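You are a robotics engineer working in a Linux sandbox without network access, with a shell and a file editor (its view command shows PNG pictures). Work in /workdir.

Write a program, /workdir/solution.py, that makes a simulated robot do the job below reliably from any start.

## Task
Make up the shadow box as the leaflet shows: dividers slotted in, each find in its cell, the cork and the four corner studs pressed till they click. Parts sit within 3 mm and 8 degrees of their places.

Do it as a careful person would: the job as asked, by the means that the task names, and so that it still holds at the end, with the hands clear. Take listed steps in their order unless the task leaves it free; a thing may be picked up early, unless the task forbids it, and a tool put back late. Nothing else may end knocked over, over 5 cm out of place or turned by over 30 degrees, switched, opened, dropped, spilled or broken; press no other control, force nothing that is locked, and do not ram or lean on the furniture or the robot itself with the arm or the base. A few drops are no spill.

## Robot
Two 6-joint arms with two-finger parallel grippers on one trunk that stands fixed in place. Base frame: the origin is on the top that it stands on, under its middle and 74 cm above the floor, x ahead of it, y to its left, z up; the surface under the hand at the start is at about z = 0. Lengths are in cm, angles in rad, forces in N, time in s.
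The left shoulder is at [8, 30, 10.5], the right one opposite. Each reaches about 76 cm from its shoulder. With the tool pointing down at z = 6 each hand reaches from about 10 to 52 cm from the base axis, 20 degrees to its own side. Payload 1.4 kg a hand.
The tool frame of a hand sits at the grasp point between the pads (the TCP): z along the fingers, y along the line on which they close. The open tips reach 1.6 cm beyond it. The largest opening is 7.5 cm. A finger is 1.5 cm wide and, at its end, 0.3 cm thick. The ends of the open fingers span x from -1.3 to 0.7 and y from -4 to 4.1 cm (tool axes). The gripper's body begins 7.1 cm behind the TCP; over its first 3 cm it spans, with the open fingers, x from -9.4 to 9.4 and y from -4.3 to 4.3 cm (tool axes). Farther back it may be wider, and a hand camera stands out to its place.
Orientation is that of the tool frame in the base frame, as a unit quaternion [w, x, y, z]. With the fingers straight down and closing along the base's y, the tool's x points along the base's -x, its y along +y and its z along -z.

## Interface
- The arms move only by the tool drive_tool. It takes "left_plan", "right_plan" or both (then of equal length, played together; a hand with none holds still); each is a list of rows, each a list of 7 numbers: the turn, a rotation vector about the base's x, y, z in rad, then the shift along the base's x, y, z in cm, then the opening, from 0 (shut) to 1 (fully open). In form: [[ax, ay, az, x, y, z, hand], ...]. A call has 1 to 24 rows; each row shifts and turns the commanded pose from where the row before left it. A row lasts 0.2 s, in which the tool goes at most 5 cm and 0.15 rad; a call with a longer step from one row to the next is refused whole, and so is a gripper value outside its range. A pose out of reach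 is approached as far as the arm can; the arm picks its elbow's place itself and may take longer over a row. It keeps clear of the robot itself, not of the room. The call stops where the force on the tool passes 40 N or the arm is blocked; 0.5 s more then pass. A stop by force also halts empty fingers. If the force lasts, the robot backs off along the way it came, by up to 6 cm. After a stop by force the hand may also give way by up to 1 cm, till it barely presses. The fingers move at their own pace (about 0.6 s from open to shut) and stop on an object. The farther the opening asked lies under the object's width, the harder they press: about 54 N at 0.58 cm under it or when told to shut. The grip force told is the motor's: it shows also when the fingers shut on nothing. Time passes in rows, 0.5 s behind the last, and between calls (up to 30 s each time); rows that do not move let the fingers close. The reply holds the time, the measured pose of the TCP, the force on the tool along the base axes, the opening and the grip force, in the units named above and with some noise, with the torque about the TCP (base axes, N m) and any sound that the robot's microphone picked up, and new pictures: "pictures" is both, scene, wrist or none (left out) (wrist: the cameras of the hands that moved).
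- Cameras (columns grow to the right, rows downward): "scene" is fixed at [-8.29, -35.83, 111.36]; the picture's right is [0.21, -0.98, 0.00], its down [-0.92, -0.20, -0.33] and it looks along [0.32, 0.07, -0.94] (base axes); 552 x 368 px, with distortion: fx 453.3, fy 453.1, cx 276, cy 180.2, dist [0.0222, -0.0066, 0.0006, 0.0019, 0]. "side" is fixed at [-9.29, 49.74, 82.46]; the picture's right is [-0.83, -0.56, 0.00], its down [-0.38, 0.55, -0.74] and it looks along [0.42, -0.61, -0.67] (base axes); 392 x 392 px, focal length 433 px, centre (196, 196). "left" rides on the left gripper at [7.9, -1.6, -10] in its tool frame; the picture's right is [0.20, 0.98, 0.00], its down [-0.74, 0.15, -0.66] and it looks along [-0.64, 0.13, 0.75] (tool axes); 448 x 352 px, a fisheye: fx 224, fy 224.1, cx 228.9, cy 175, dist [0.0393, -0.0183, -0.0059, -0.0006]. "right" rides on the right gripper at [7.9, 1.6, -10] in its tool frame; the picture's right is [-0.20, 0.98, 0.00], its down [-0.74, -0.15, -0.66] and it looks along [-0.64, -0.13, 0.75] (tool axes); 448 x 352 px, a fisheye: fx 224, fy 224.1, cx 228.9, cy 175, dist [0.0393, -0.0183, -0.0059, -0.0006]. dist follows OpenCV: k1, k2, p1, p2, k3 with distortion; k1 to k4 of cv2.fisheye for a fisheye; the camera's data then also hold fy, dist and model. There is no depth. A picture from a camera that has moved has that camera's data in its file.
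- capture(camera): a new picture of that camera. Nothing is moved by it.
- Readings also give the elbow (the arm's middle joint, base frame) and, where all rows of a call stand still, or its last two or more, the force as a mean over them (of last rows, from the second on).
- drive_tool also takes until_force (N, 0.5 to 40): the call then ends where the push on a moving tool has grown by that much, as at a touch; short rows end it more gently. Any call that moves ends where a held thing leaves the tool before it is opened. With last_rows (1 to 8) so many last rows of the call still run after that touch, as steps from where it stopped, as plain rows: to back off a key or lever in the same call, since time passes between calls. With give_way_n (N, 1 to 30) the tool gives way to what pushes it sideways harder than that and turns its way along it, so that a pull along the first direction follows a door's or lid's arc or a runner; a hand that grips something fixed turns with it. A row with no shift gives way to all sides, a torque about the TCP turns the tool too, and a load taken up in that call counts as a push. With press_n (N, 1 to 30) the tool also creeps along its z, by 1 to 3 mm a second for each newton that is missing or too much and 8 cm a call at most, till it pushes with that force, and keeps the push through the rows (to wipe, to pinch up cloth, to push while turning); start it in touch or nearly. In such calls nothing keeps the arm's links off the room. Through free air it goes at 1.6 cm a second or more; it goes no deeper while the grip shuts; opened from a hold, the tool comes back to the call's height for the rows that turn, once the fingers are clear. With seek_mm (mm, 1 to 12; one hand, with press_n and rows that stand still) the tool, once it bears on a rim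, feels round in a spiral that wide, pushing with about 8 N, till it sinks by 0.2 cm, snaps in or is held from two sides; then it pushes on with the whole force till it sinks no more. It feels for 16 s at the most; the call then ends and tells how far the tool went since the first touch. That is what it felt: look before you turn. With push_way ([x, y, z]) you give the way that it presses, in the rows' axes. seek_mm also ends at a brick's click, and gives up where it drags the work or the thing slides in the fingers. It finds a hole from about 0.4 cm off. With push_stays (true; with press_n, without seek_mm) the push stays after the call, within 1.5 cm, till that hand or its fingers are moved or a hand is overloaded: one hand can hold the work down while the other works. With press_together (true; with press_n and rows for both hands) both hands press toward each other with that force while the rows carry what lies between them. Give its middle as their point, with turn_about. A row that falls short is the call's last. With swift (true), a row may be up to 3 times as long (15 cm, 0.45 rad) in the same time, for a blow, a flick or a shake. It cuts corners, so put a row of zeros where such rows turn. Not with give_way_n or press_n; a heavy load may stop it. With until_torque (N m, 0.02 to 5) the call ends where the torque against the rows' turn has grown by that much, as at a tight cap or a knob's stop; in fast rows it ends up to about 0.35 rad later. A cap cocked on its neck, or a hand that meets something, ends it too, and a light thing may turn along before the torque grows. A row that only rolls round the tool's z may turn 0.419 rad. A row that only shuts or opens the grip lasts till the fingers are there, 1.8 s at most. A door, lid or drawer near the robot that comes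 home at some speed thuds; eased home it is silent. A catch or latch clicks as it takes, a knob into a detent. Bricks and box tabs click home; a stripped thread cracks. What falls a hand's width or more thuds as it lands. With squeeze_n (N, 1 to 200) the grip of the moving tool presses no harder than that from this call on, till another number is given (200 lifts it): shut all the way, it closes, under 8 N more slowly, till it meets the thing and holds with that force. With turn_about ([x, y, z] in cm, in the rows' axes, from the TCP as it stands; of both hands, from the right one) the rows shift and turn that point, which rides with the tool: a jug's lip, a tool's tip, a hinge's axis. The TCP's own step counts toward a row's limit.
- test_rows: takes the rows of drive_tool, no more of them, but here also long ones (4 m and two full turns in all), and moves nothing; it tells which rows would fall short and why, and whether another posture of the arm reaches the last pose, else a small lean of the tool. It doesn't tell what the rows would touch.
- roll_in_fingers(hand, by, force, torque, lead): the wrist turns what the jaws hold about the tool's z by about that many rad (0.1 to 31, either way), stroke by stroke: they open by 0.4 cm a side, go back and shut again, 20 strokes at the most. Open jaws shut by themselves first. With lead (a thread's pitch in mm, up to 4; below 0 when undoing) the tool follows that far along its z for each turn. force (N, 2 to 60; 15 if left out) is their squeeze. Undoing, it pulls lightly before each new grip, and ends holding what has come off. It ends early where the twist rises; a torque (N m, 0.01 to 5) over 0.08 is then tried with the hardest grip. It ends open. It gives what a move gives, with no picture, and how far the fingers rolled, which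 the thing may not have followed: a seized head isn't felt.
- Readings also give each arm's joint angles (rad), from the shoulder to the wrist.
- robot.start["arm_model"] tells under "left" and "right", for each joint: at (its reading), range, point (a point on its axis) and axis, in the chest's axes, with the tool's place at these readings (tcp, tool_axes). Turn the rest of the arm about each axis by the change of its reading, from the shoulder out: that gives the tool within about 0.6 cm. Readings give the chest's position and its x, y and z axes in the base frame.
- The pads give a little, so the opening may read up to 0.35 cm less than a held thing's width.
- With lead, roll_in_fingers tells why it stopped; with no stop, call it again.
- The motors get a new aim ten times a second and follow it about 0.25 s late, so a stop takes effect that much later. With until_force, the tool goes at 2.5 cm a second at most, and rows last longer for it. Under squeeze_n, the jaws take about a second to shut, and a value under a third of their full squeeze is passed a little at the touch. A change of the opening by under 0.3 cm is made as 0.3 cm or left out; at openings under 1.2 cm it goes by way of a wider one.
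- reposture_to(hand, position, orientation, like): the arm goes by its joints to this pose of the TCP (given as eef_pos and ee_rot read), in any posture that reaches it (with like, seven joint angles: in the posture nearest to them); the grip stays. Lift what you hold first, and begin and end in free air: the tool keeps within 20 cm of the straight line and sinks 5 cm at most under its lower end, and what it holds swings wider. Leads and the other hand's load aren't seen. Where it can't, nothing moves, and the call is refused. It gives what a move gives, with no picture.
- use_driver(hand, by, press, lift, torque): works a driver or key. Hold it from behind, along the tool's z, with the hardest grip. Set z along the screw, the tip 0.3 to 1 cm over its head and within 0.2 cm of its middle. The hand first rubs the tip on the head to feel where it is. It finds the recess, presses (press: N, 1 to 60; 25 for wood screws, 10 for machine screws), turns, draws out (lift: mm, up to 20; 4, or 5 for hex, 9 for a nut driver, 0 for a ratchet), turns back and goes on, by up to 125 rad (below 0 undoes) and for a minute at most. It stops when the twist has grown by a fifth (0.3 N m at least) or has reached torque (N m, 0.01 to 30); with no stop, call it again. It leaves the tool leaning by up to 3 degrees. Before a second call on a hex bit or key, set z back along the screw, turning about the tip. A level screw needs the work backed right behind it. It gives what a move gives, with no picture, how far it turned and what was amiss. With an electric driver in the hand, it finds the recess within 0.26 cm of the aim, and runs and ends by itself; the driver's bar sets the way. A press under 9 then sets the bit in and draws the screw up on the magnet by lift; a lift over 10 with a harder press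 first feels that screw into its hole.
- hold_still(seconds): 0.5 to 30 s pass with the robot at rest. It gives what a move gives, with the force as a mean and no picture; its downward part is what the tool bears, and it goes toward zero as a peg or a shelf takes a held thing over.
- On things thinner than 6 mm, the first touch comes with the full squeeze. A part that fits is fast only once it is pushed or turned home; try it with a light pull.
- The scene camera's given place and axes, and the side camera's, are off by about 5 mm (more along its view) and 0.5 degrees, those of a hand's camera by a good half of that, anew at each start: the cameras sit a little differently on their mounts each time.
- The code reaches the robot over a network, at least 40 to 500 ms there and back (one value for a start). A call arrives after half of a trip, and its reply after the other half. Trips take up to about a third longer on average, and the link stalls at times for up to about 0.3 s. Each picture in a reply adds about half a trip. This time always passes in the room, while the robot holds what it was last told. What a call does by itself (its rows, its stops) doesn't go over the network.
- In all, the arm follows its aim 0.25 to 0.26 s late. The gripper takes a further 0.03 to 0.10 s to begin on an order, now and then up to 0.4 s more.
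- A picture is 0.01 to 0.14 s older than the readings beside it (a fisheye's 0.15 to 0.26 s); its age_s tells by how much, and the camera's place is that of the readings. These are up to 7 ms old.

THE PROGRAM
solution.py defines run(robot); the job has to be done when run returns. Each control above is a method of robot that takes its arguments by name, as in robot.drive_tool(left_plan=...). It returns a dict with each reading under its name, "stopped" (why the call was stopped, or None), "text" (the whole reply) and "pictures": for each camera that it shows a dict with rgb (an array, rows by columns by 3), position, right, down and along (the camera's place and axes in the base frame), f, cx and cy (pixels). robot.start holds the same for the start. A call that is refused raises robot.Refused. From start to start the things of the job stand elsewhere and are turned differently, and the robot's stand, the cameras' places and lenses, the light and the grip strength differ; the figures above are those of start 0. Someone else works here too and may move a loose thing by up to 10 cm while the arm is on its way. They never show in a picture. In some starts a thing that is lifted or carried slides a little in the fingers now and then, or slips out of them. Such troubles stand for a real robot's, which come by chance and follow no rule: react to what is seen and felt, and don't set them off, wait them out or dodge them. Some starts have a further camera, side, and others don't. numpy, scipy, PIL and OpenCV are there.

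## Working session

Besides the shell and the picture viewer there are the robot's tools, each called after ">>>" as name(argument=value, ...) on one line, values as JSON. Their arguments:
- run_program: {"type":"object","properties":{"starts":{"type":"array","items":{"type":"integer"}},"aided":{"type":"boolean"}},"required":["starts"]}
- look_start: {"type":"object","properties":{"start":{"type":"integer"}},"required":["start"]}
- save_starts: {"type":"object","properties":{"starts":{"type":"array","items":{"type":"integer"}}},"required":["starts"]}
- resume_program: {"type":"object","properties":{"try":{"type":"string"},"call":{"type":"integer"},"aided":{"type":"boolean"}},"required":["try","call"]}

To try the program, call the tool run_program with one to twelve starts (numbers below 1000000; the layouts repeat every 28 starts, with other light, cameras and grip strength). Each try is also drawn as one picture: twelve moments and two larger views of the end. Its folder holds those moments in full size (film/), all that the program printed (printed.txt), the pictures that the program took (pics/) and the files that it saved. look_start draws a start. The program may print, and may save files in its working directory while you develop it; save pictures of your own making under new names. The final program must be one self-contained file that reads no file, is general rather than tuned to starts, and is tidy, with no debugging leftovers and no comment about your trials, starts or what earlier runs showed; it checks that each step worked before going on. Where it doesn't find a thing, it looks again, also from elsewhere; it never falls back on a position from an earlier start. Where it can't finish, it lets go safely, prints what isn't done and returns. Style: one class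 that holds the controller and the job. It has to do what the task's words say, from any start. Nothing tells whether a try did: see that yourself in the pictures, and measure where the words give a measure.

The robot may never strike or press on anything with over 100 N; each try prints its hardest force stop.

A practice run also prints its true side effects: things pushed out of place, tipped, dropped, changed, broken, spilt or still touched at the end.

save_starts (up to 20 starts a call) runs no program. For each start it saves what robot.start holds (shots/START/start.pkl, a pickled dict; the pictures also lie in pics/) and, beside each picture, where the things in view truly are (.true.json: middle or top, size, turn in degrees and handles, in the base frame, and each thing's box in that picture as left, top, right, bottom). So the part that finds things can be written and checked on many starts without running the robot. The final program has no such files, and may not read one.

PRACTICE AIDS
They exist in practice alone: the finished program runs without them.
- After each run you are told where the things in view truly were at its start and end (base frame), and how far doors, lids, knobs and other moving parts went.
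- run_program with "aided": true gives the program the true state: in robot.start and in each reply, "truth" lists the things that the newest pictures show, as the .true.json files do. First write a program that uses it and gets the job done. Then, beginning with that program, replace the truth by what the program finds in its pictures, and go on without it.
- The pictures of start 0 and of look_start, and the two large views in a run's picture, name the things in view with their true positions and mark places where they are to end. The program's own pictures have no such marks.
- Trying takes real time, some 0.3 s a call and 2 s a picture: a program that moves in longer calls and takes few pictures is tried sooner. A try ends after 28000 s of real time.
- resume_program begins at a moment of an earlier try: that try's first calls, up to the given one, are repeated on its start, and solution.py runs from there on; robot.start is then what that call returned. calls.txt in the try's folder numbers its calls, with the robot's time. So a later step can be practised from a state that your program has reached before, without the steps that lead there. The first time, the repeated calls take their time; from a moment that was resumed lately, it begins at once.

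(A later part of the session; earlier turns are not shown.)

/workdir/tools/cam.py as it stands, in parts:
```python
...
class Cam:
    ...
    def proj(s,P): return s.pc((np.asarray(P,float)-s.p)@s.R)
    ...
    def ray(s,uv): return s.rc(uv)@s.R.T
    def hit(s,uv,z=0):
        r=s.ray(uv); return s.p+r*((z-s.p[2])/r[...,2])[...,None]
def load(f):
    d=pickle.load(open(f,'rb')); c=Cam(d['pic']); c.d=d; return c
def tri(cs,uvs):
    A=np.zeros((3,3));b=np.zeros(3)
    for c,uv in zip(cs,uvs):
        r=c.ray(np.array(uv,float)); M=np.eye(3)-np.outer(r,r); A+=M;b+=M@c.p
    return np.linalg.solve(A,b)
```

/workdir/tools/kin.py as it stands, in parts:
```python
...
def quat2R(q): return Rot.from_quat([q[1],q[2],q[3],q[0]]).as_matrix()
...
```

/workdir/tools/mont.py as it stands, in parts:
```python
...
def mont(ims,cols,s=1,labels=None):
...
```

View /workdir/v/a.png

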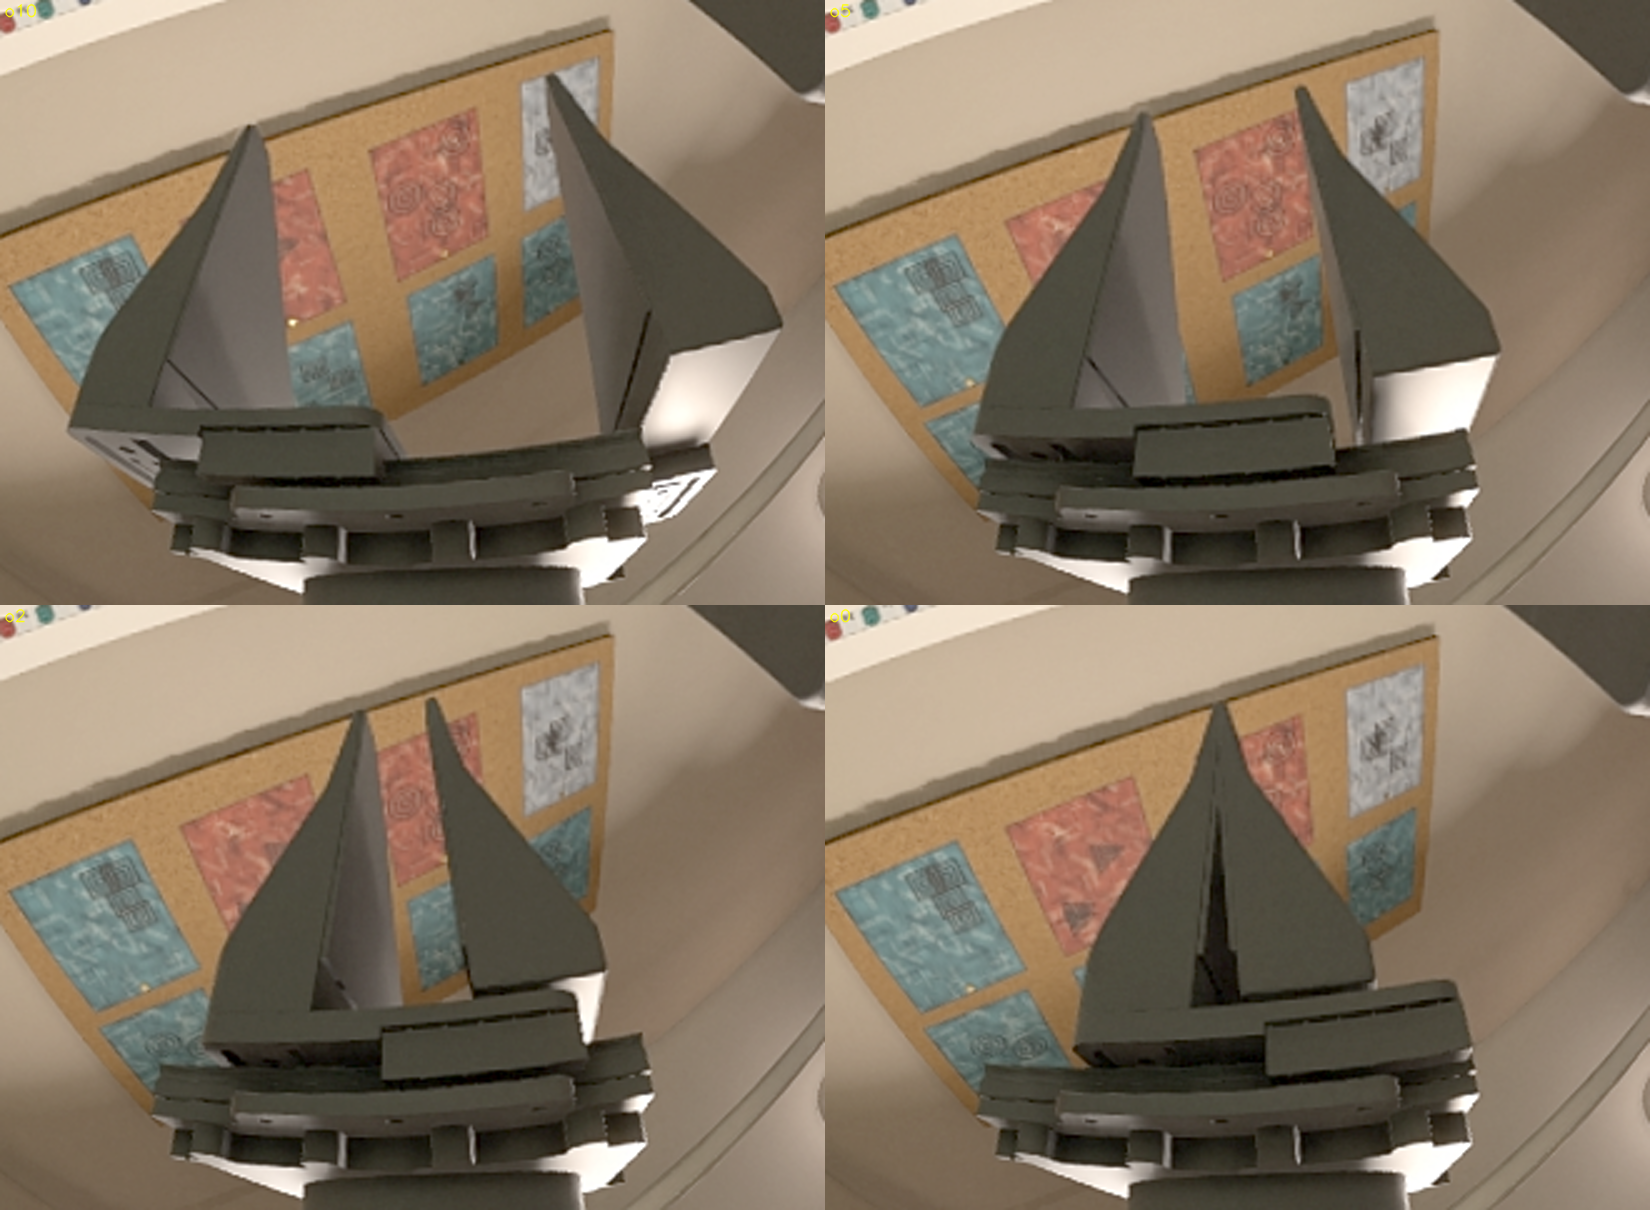

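View /workdir/v/b.png

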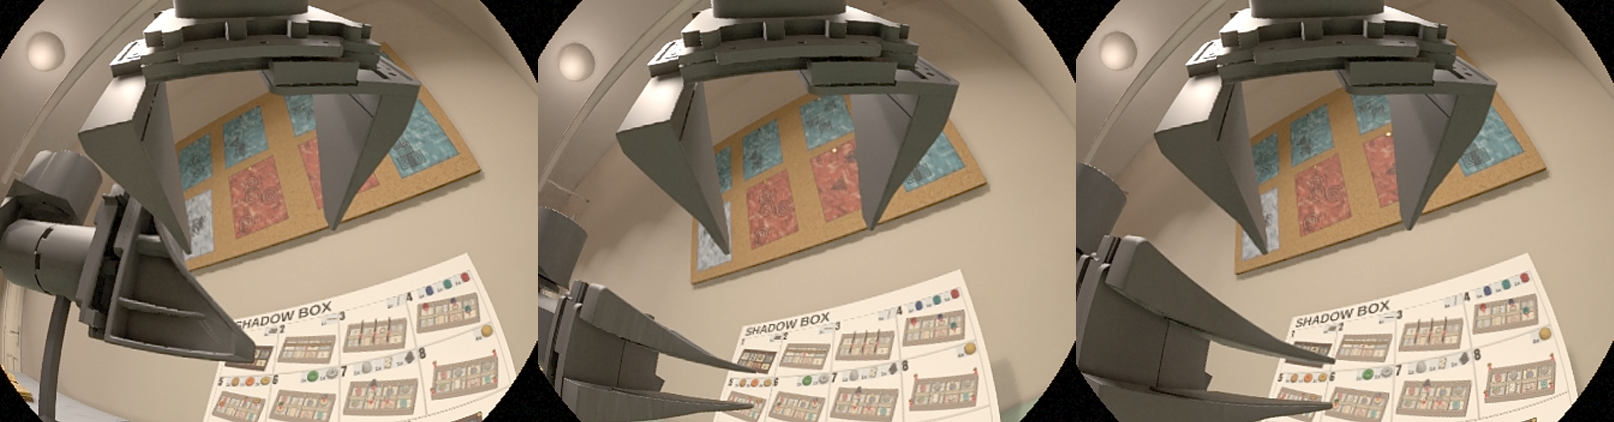

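```bash
cd /workdir; cat > /tmp/f.py <<'E'
import sys,glob; sys.path.insert(0,'/workdir/tools')
from cam import *; from kin import *
np.set_printoptions(precision=3,suppress=True,linewidth=170)
for h in('left','right'):
    M=[]
    for s in range(28):
        d=pickle.load(open(f'shots/{s}/start.pkl','rb')); c=Cam(d['pictures'][h]); T=quat2R(d[h+'_ee_rot'])
        M.append(np.r_[(T.T@c.R).T.ravel(),T.T@(c.p-d[h+'_eef_pos'])])
    print(h,np.mean(M,0).round(4).tolist(),np.std(M,0).max())
M=np.mean(M,0); Rm=M[:9].reshape(3,3).T; pm=M[9:]
V={'Ltip':[(250,126),(319,112),(361,106),(393,97)],'Lback':[(268,152),(333,140),(372,128)],'Lknee':[(213,202),(290,185),(338,175),(368,175)],
'Lsh':[(104,334),(183,326),(226,335),(265,340)],'Lbase':[(70,425),(149,432),(204,442),(251,440)],'Lin':[(150,404),(245,406),(311,403),(367,400)],
'Rtip':[(550,73),(477,87),(432,93),(395,97)],'Rknee':[(598,137),(518,155),(468,168),(425,170)],'Rsh':[(767,285),(660,305),(594,320),(540,328)],'Rcor':[(782,323),(675,349),(605,363),(550,372)],'Rin':[(670,353),(548,372),(472,387),(415,388)]}
import copy
for k,uvs in V.items():
    cs=[];sg=-1 if k[0]=='L' else 1
    for o in (7.51,3.71,1.5,0)[:len(uvs)]:
        x=copy.copy(c); x.R=Rm; x.p=pm-[0,sg*o/2,0]; cs.append(x)
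    uv=(np.array(uvs)+.5)/2.5-.5+[70,110]
    P=tri(cs,uv); print(k,P,np.array([x.proj(P)-u for x,u in zip(cs,uv)]).round(1).tolist())
x=cs[0]; x.p=pm
for u in [(270,160),(280,280),(292,405),(548,90),(575,260),(600,430)]:
    sg=-1 if u[0]<400 else 1; r=x.ray((np.array(u)+.5)/2.5-.5+[70,110]); print(u,pm+r*(sg*3.8-pm[1])/r[1])
E
python /tmp/f.py
```

```text
left [0.2029, 0.9792, -0.0003, -0.7383, 0.1527, -0.657, -0.6433, 0.1336, 0.7539, 7.8656, -1.6326, -10.0788] 0.045360591835501986
right [-0.203, 0.9792, 0.0001, -0.7384, -0.153, -0.6568, -0.6431, -0.1334, 0.754, 7.8628, 1.6276, -9.9471] 0.08541804563057236
Ltip [ 0.317 -0.082  1.299] [[-0.3, -0.4], [0.1, 0.1], [0.5, -0.6], [-0.3, 0.9]]
Lback [-0.918 -0.125  1.774] [[-0.3, -0.9], [-0.1, -0.6], [0.3, 1.5]]
Lknee [ 0.098 -0.591 -1.048] [[0.0, -1.6], [-0.4, 0.5], [-0.5, 1.6], [0.9, -0.5]]
Lsh [-0.218 -2.536 -4.538] [[0.2, 1.4], [-1.5, 3.5], [1.2, -1.2], [0.1, -4.2]]
Lbase [ 0.152 -2.333 -6.818] [[-0.7, 1.4], [0.5, 1.2], [1.0, -2.0], [-1.0, -1.0]]
Lin [ 0.412 -0.442 -6.372] [[-0.9, 0.4], [1.1, -0.3], [1.4, -0.1], [-1.6, -0.0]]
Rtip [0.339 0.079 1.27 ] [[0.8, 0.2], [-1.0, -0.6], [-1.2, -0.0], [1.4, 0.4]]
Rknee [-0.04   0.66  -1.023] [[1.5, 2.0], [-1.2, 0.2], [-1.8, -1.8], [1.5, -0.4]]
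Rsh [ 0.428  2.304 -5.512] [[0.2, -0.7], [-0.0, 0.8], [-1.2, -0.0], [1.0, -0.1]]
Rcor [ 0.28   2.348 -6.196] [[0.5, -0.1], [-0.6, 0.1], [-1.0, 0.1], [1.0, -0.2]]
Rin [ 0.381  0.377 -6.27 ] [[0.7, -0.7], [-1.0, 0.9], [-1.0, -1.0], [1.3, 0.8]]
(270, 160) [-1.062 -3.8    1.485]
(280, 280) [-3.011 -3.8   -1.138]
(292, 405) [-4.851 -3.8   -3.879]
(548, 90) [-0.462  3.8    1.742]
(575, 260) [-3.5    3.8   -1.368]
(600, 430) [-5.553  3.8   -5.12 ]
```

```bash
cd /workdir; python tools/armcal.py | grep -E "dq|right|left"; cat > /tmp/f.py <<'E'
import sys,glob; sys.path.insert(0,'/workdir/tools')
from cam import *; from mont import mont
ims=[]
for s in (0,1,2,4,5,6,8,11):
    d=pickle.load(open(f'shots/{s}/start.pkl','rb'))
    for h,boxes in(('right',((150,140),(268,120))),('left',((150,120),(268,140)))):
      for x,y in boxes:
        im=d['pictures'][h]['rgb'][y:y+50,x:x+40,::-1]
        ims.append(cv2.resize((255*(im/255.)**.7).astype(np.uint8),None,fx=4,fy=4,interpolation=cv2.INTER_CUBIC))
cv2.imwrite('v/a.png',mont(ims,8,1))
E
python /tmp/f.py
```

```text
right [[-0.2023, 0.9793, -0.0003], [-0.7379, -0.1527, -0.6574], [-0.6438, -0.1327, 0.7536]] [ 7.91   1.682 -9.97 ] [0.082 0.053 0.018]
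dq [-0.48 -0.1   1.42 -1.54 -1.06 -1.16] mount [ 0.03 -0.23 -0.14] [-0.15  0.21 -0.17] box 0.26 [-0.04 -0.04 -0.02] sag [0. 0. 0. 0.] rms [0.129 0.151 0.132 0.02  0.053 0.05 ]
dq [-0.47 -0.34  0.76 -1.25 -1.04 -1.16] mount [-0.01 -0.24 -0.14] [-0.13  0.22 -0.04] box 0.27 [-0.06 -0.05 -0.01] sag [0.33 0.12 0.5  0.54] rms [0.121 0.137 0.131 0.025 0.049 0.044]
right [[-0.2026, 0.9793, -0.0008], [-0.7384, -0.1534, -0.6566], [-0.6431, -0.1325, 0.7542]] [ 7.92   1.678 -9.975] [0.057 0.032 0.02 ]
dq [-0.6   0.13  1.47  0.22  0.5  -2.88] mount [ 0.31 -0.11 -0.13] [ 0.49  0.17 -0.25] box -1.02 [-0.3  -0.33  0.07] sag [0. 0. 0. 0.] rms [0.313 0.134 0.256 0.091 0.06  0.094]
dq [-0.45  0.89 -0.72  0.6   0.65 -2.66] mount [ 0.1  -0.14 -0.08] [ 0.51  0.07 -0.16] box -1.07 [-0.22 -0.22  0.05] sag [-0.92  0.01  1.42  0.62] rms [0.245 0.095 0.225 0.097 0.063 0.091]
left [[0.2036, 0.979, -0.0003], [-0.7385, 0.1534, -0.6566], [-0.6428, 0.134, 0.7542]] [  7.878  -1.624 -10.075] [0.035 0.019 0.016]
dq [ 0.1  -0.23  1.9  -2.32  0.07  2.42] mount [ 0.08 -0.07  0.04] [ 0.37 -0.29 -0.74] box -0.73 [ 0.13 -0.13 -0.01] sag [0. 0. 0. 0.] rms [0.106 0.138 0.203 0.038 0.032 0.083]
dq [ 0.09 -1.31  0.2  -2.3   0.06  2.42] mount [ 0.06 -0.1   0.04] [ 0.36 -0.29 -0.7 ] box -0.71 [ 0.08 -0.07 -0.  ] sag [0.43 0.82 2.07 0.31] rms [0.116 0.145 0.204 0.039 0.032 0.068]
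```

View /workdir/v/a.png

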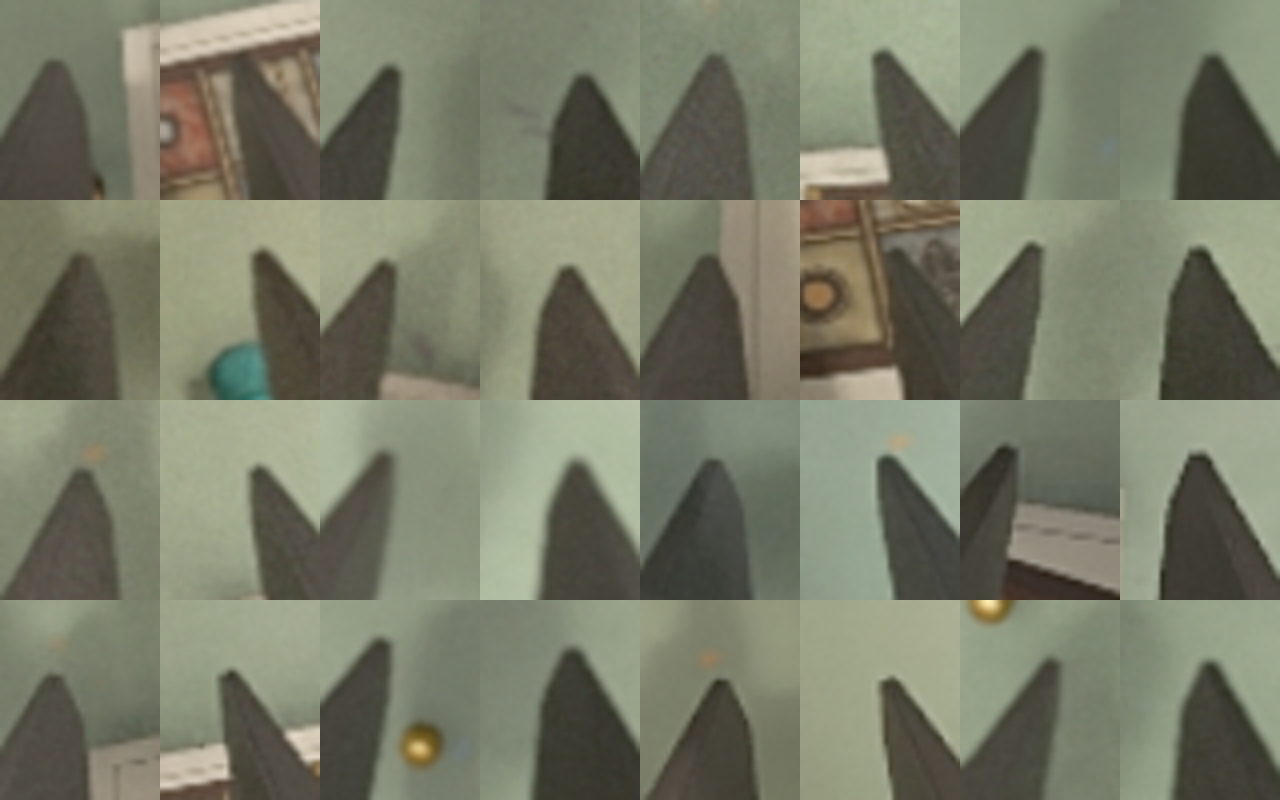

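```bash
cd /workdir; python -c "
import sys,glob; sys.path.insert(0,'tools')
from cam import *; from mont import mont
S=[3,9,10,12,14,17,18,24,27,25,21,20]
D=[pickle.load(open(f'shots/{s}/start.pkl','rb')) for s in S]
cv2.imwrite('v/a.png',mont([d['pictures']['scene']['rgb'][...,::-1].copy() for d in D],4,.8,S))
for s,d in zip(S,D): print(s,d['pictures']['scene']['position'],list(d['pictures']),d['left_eef_pos'],d['right_eef_pos'])
"
```

```text
3 [2.0000e-02 2.1420e+01 1.1336e+02] ['scene', 'right', 'left', 'side'] [20.8, 62.1, 11.69] [39.45, -29.68, 12.35]
9 [ 22.86 104.28  35.72] ['scene', 'right', 'left', 'side'] [39.27, 29.67, 11.99] [39.62, -29.62, 12.37]
10 [-31.59  71.87  49.56] ['scene', 'right', 'left', 'side'] [39.6, 29.66, 12.08] [39.66, -29.68, 12.58]
12 [ 2.19 65.52 68.81] ['scene', 'right', 'left', 'side'] [39.46, 29.66, 12.0] [39.76, -29.63, 12.2]
14 [ 49.57   8.61 109.22] ['scene', 'right', 'left', 'side'] [39.7, 29.83, 11.4] [23.85, -49.49, 12.2]
17 [29.75 91.48 39.46] ['scene', 'right', 'left', 'side'] [39.53, 29.65, 11.97] [39.84, -29.7, 12.14]
18 [20.56 84.86 34.71] ['scene', 'right', 'left', 'side'] [39.26, 29.65, 11.77] [39.75, -29.63, 12.24]
24 [29.66 98.18 51.24] ['scene', 'right', 'left', 'side'] [39.66, 29.66, 11.11] [39.8, -29.72, 13.01]
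27 [ 26.35 -43.55 112.68] ['scene', 'right', 'left', 'side'] [30.68, 29.69, 29.18] [39.75, -29.64, 12.4]
25 [-11.8   -0.82 102.32] ['scene', 'right', 'left', 'side'] [39.45, 29.69, 11.74] [39.66, -29.68, 12.22]
21 [ 17.51  14.41 110.36] ['scene', 'right', 'left', 'side'] [39.74, 29.69, 10.96] [39.83, -29.69, 12.57]
20 [ -7.38  -0.29 115.34] ['scene', 'right', 'left', 'side'] [39.68, 29.68, 11.69] [39.67, -29.67, 12.2]
```

View /workdir/v/a.png

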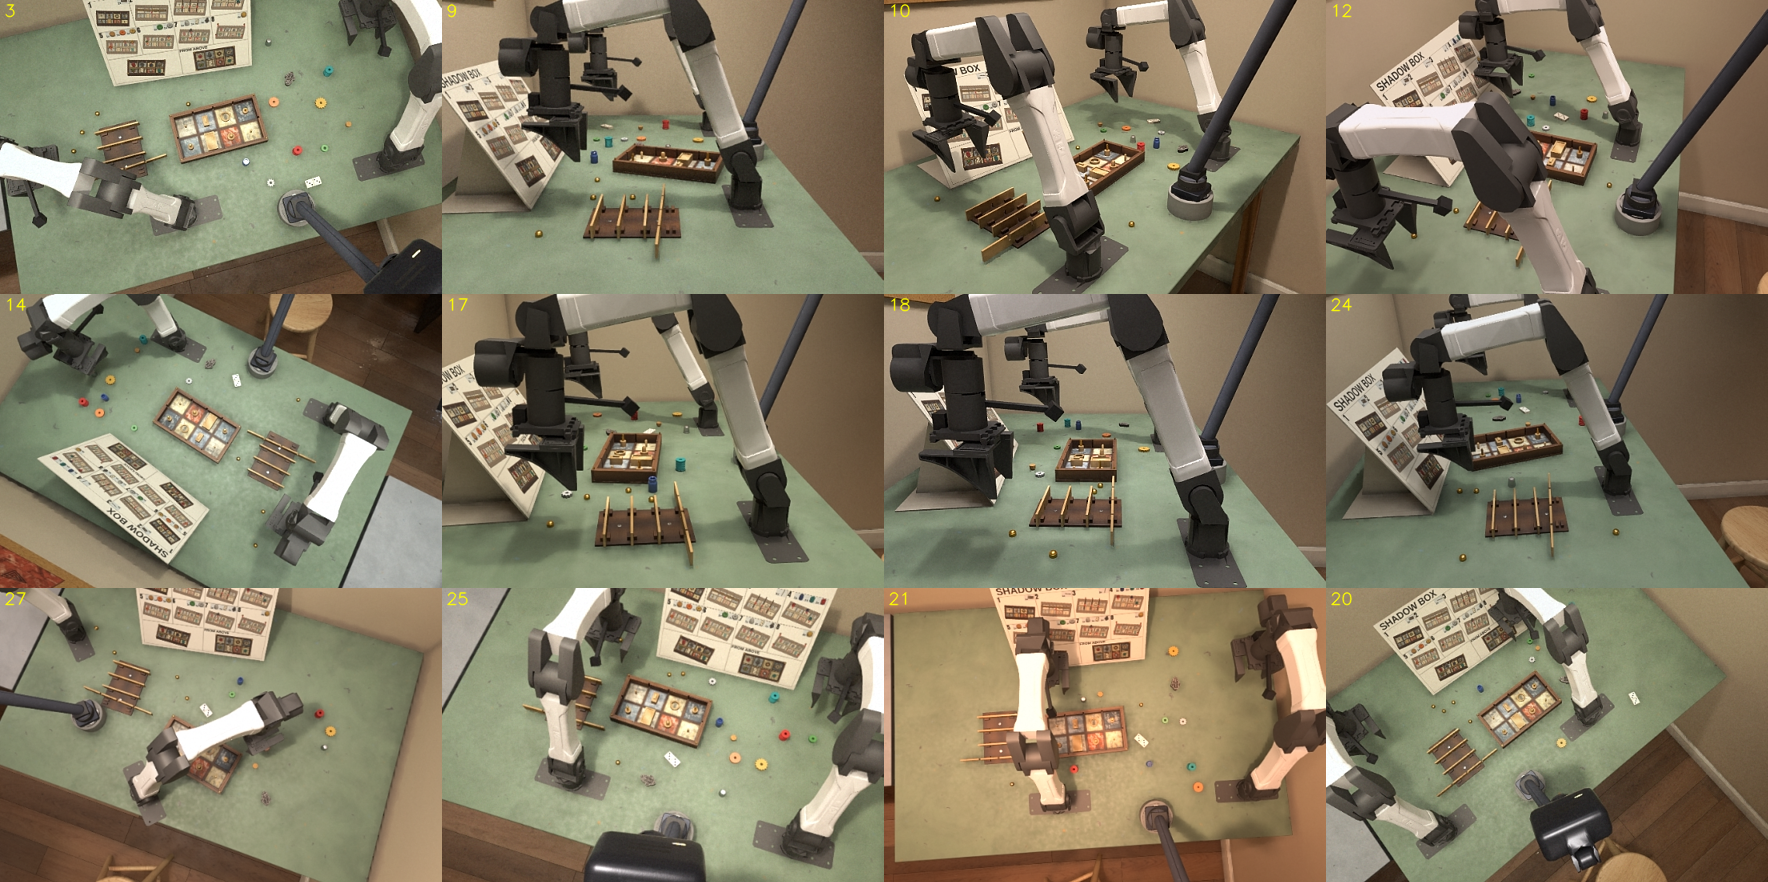

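```bash
cd /workdir; cat > /tmp/f.py <<'E'
import sys,glob; sys.path.insert(0,'/workdir/tools')
from cam import *; from mont import mont
np.set_printoptions(precision=2,suppress=True,linewidth=170)
H=np.zeros((300,300)); ims=[]
for s in range(28):
    d=pickle.load(open(f'shots/{s}/start.pkl','rb')); out=[]
    for n,p in d['pictures'].items():
        c=Cam(p); im=cv2.GaussianBlur(c.rgb.astype(np.float32),(0,0),.8); L=np.log(im+4)
        uv=np.mgrid[:im.shape[0],:im.shape[1]][::-1].transpose(1,2,0); g=c.hit(uv)
        f=np.dstack([L[...,0]-L[...,1],L[...,2]-L[...,1],L[...,1]])
        m=(g[...,0]>0)&(g[...,0]<50)&(abs(g[...,1])<50)&(f[...,0]+f[...,1]<-.18)&(f[...,2]>3.7)&(c.ray(uv)[...,2]<0)
        x=f[m]; h,a,b=np.histogram2d(x[:,0],x[:,1],60,[[-.6,.6],[-.9,.3]]); h=cv2.GaussianBlur(h,(0,0),1); i,j=np.unravel_index(h.argmax(),h.shape)
        t=np.median(x[np.hypot(x[:,0]-a[i]-.01,x[:,1]-b[j]-.01)<.08],0); out.append(f'{n[:2]}{t}')
        F=f-t
        if n=='scene' and s in(0,9,21,14) or n=='right' and s in (0,21): ims.append(np.clip(np.exp(np.dstack([F[...,1]-.25,0*F[...,0],F[...,0]-.13])+F[...,2:])*130,0,255).astype(np.uint8)); ims.append(np.clip(np.dstack([F[...,1]*300+128,F[...,2]*80+128,F[...,0]*300+128]),0,255).astype(np.uint8))
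    if s%3==0: print(s,*out)
cv2.imwrite('v/a.png',mont(ims,4,.8))
E
python /tmp/f.py
```

```text
0 sc[-0.03 -0.23  5.04] ri[-0.07 -0.22  4.89] le[-0.07 -0.23  4.84] si[-0.08 -0.2   4.96]
3 sc[-0.09 -0.21  5.1 ] ri[-0.1  -0.22  4.98] le[-0.06 -0.22  5.03] si[-0.07 -0.22  4.61]
6 sc[-0.18 -0.13  5.11] ri[-0.11 -0.16  4.96] le[-0.08 -0.18  4.96] si[-0.11 -0.19  4.96]
9 sc[-0.07 -0.2   5.06] ri[-0.07 -0.2   5.09] le[-0.03 -0.21  5.02] si[-0.07 -0.23  5.07]
12 sc[-0.03 -0.2   5.03] ri[-0.06 -0.23  4.89] le[-0.02 -0.23  4.96] si[-0.08 -0.2   5.06]
15 sc[-0.07 -0.18  5.03] ri[-0.04 -0.23  4.83] le[-0.09 -0.18  5.04] si[-0.06 -0.2   5.03]
18 sc[-0.09 -0.17  4.99] ri[-0.09 -0.19  4.77] le[-0.1  -0.16  4.99] si[-0.07 -0.19  5.  ]
21 sc[ 0.14 -0.35  5.04] ri[-0.06 -0.26  4.88] le[-0.04 -0.26  4.94] si[ 0.01 -0.28  5.02]
24 sc[-0.1  -0.18  4.88] ri[-0.09 -0.18  4.99] le[-0.08 -0.19  4.92] si[-0.06 -0.2   5.09]
27 sc[-0.02 -0.21  5.05] ri[-0.01 -0.28  5.12] le[-0.04 -0.26  4.71] si[-0.06 -0.24  5.06]
```

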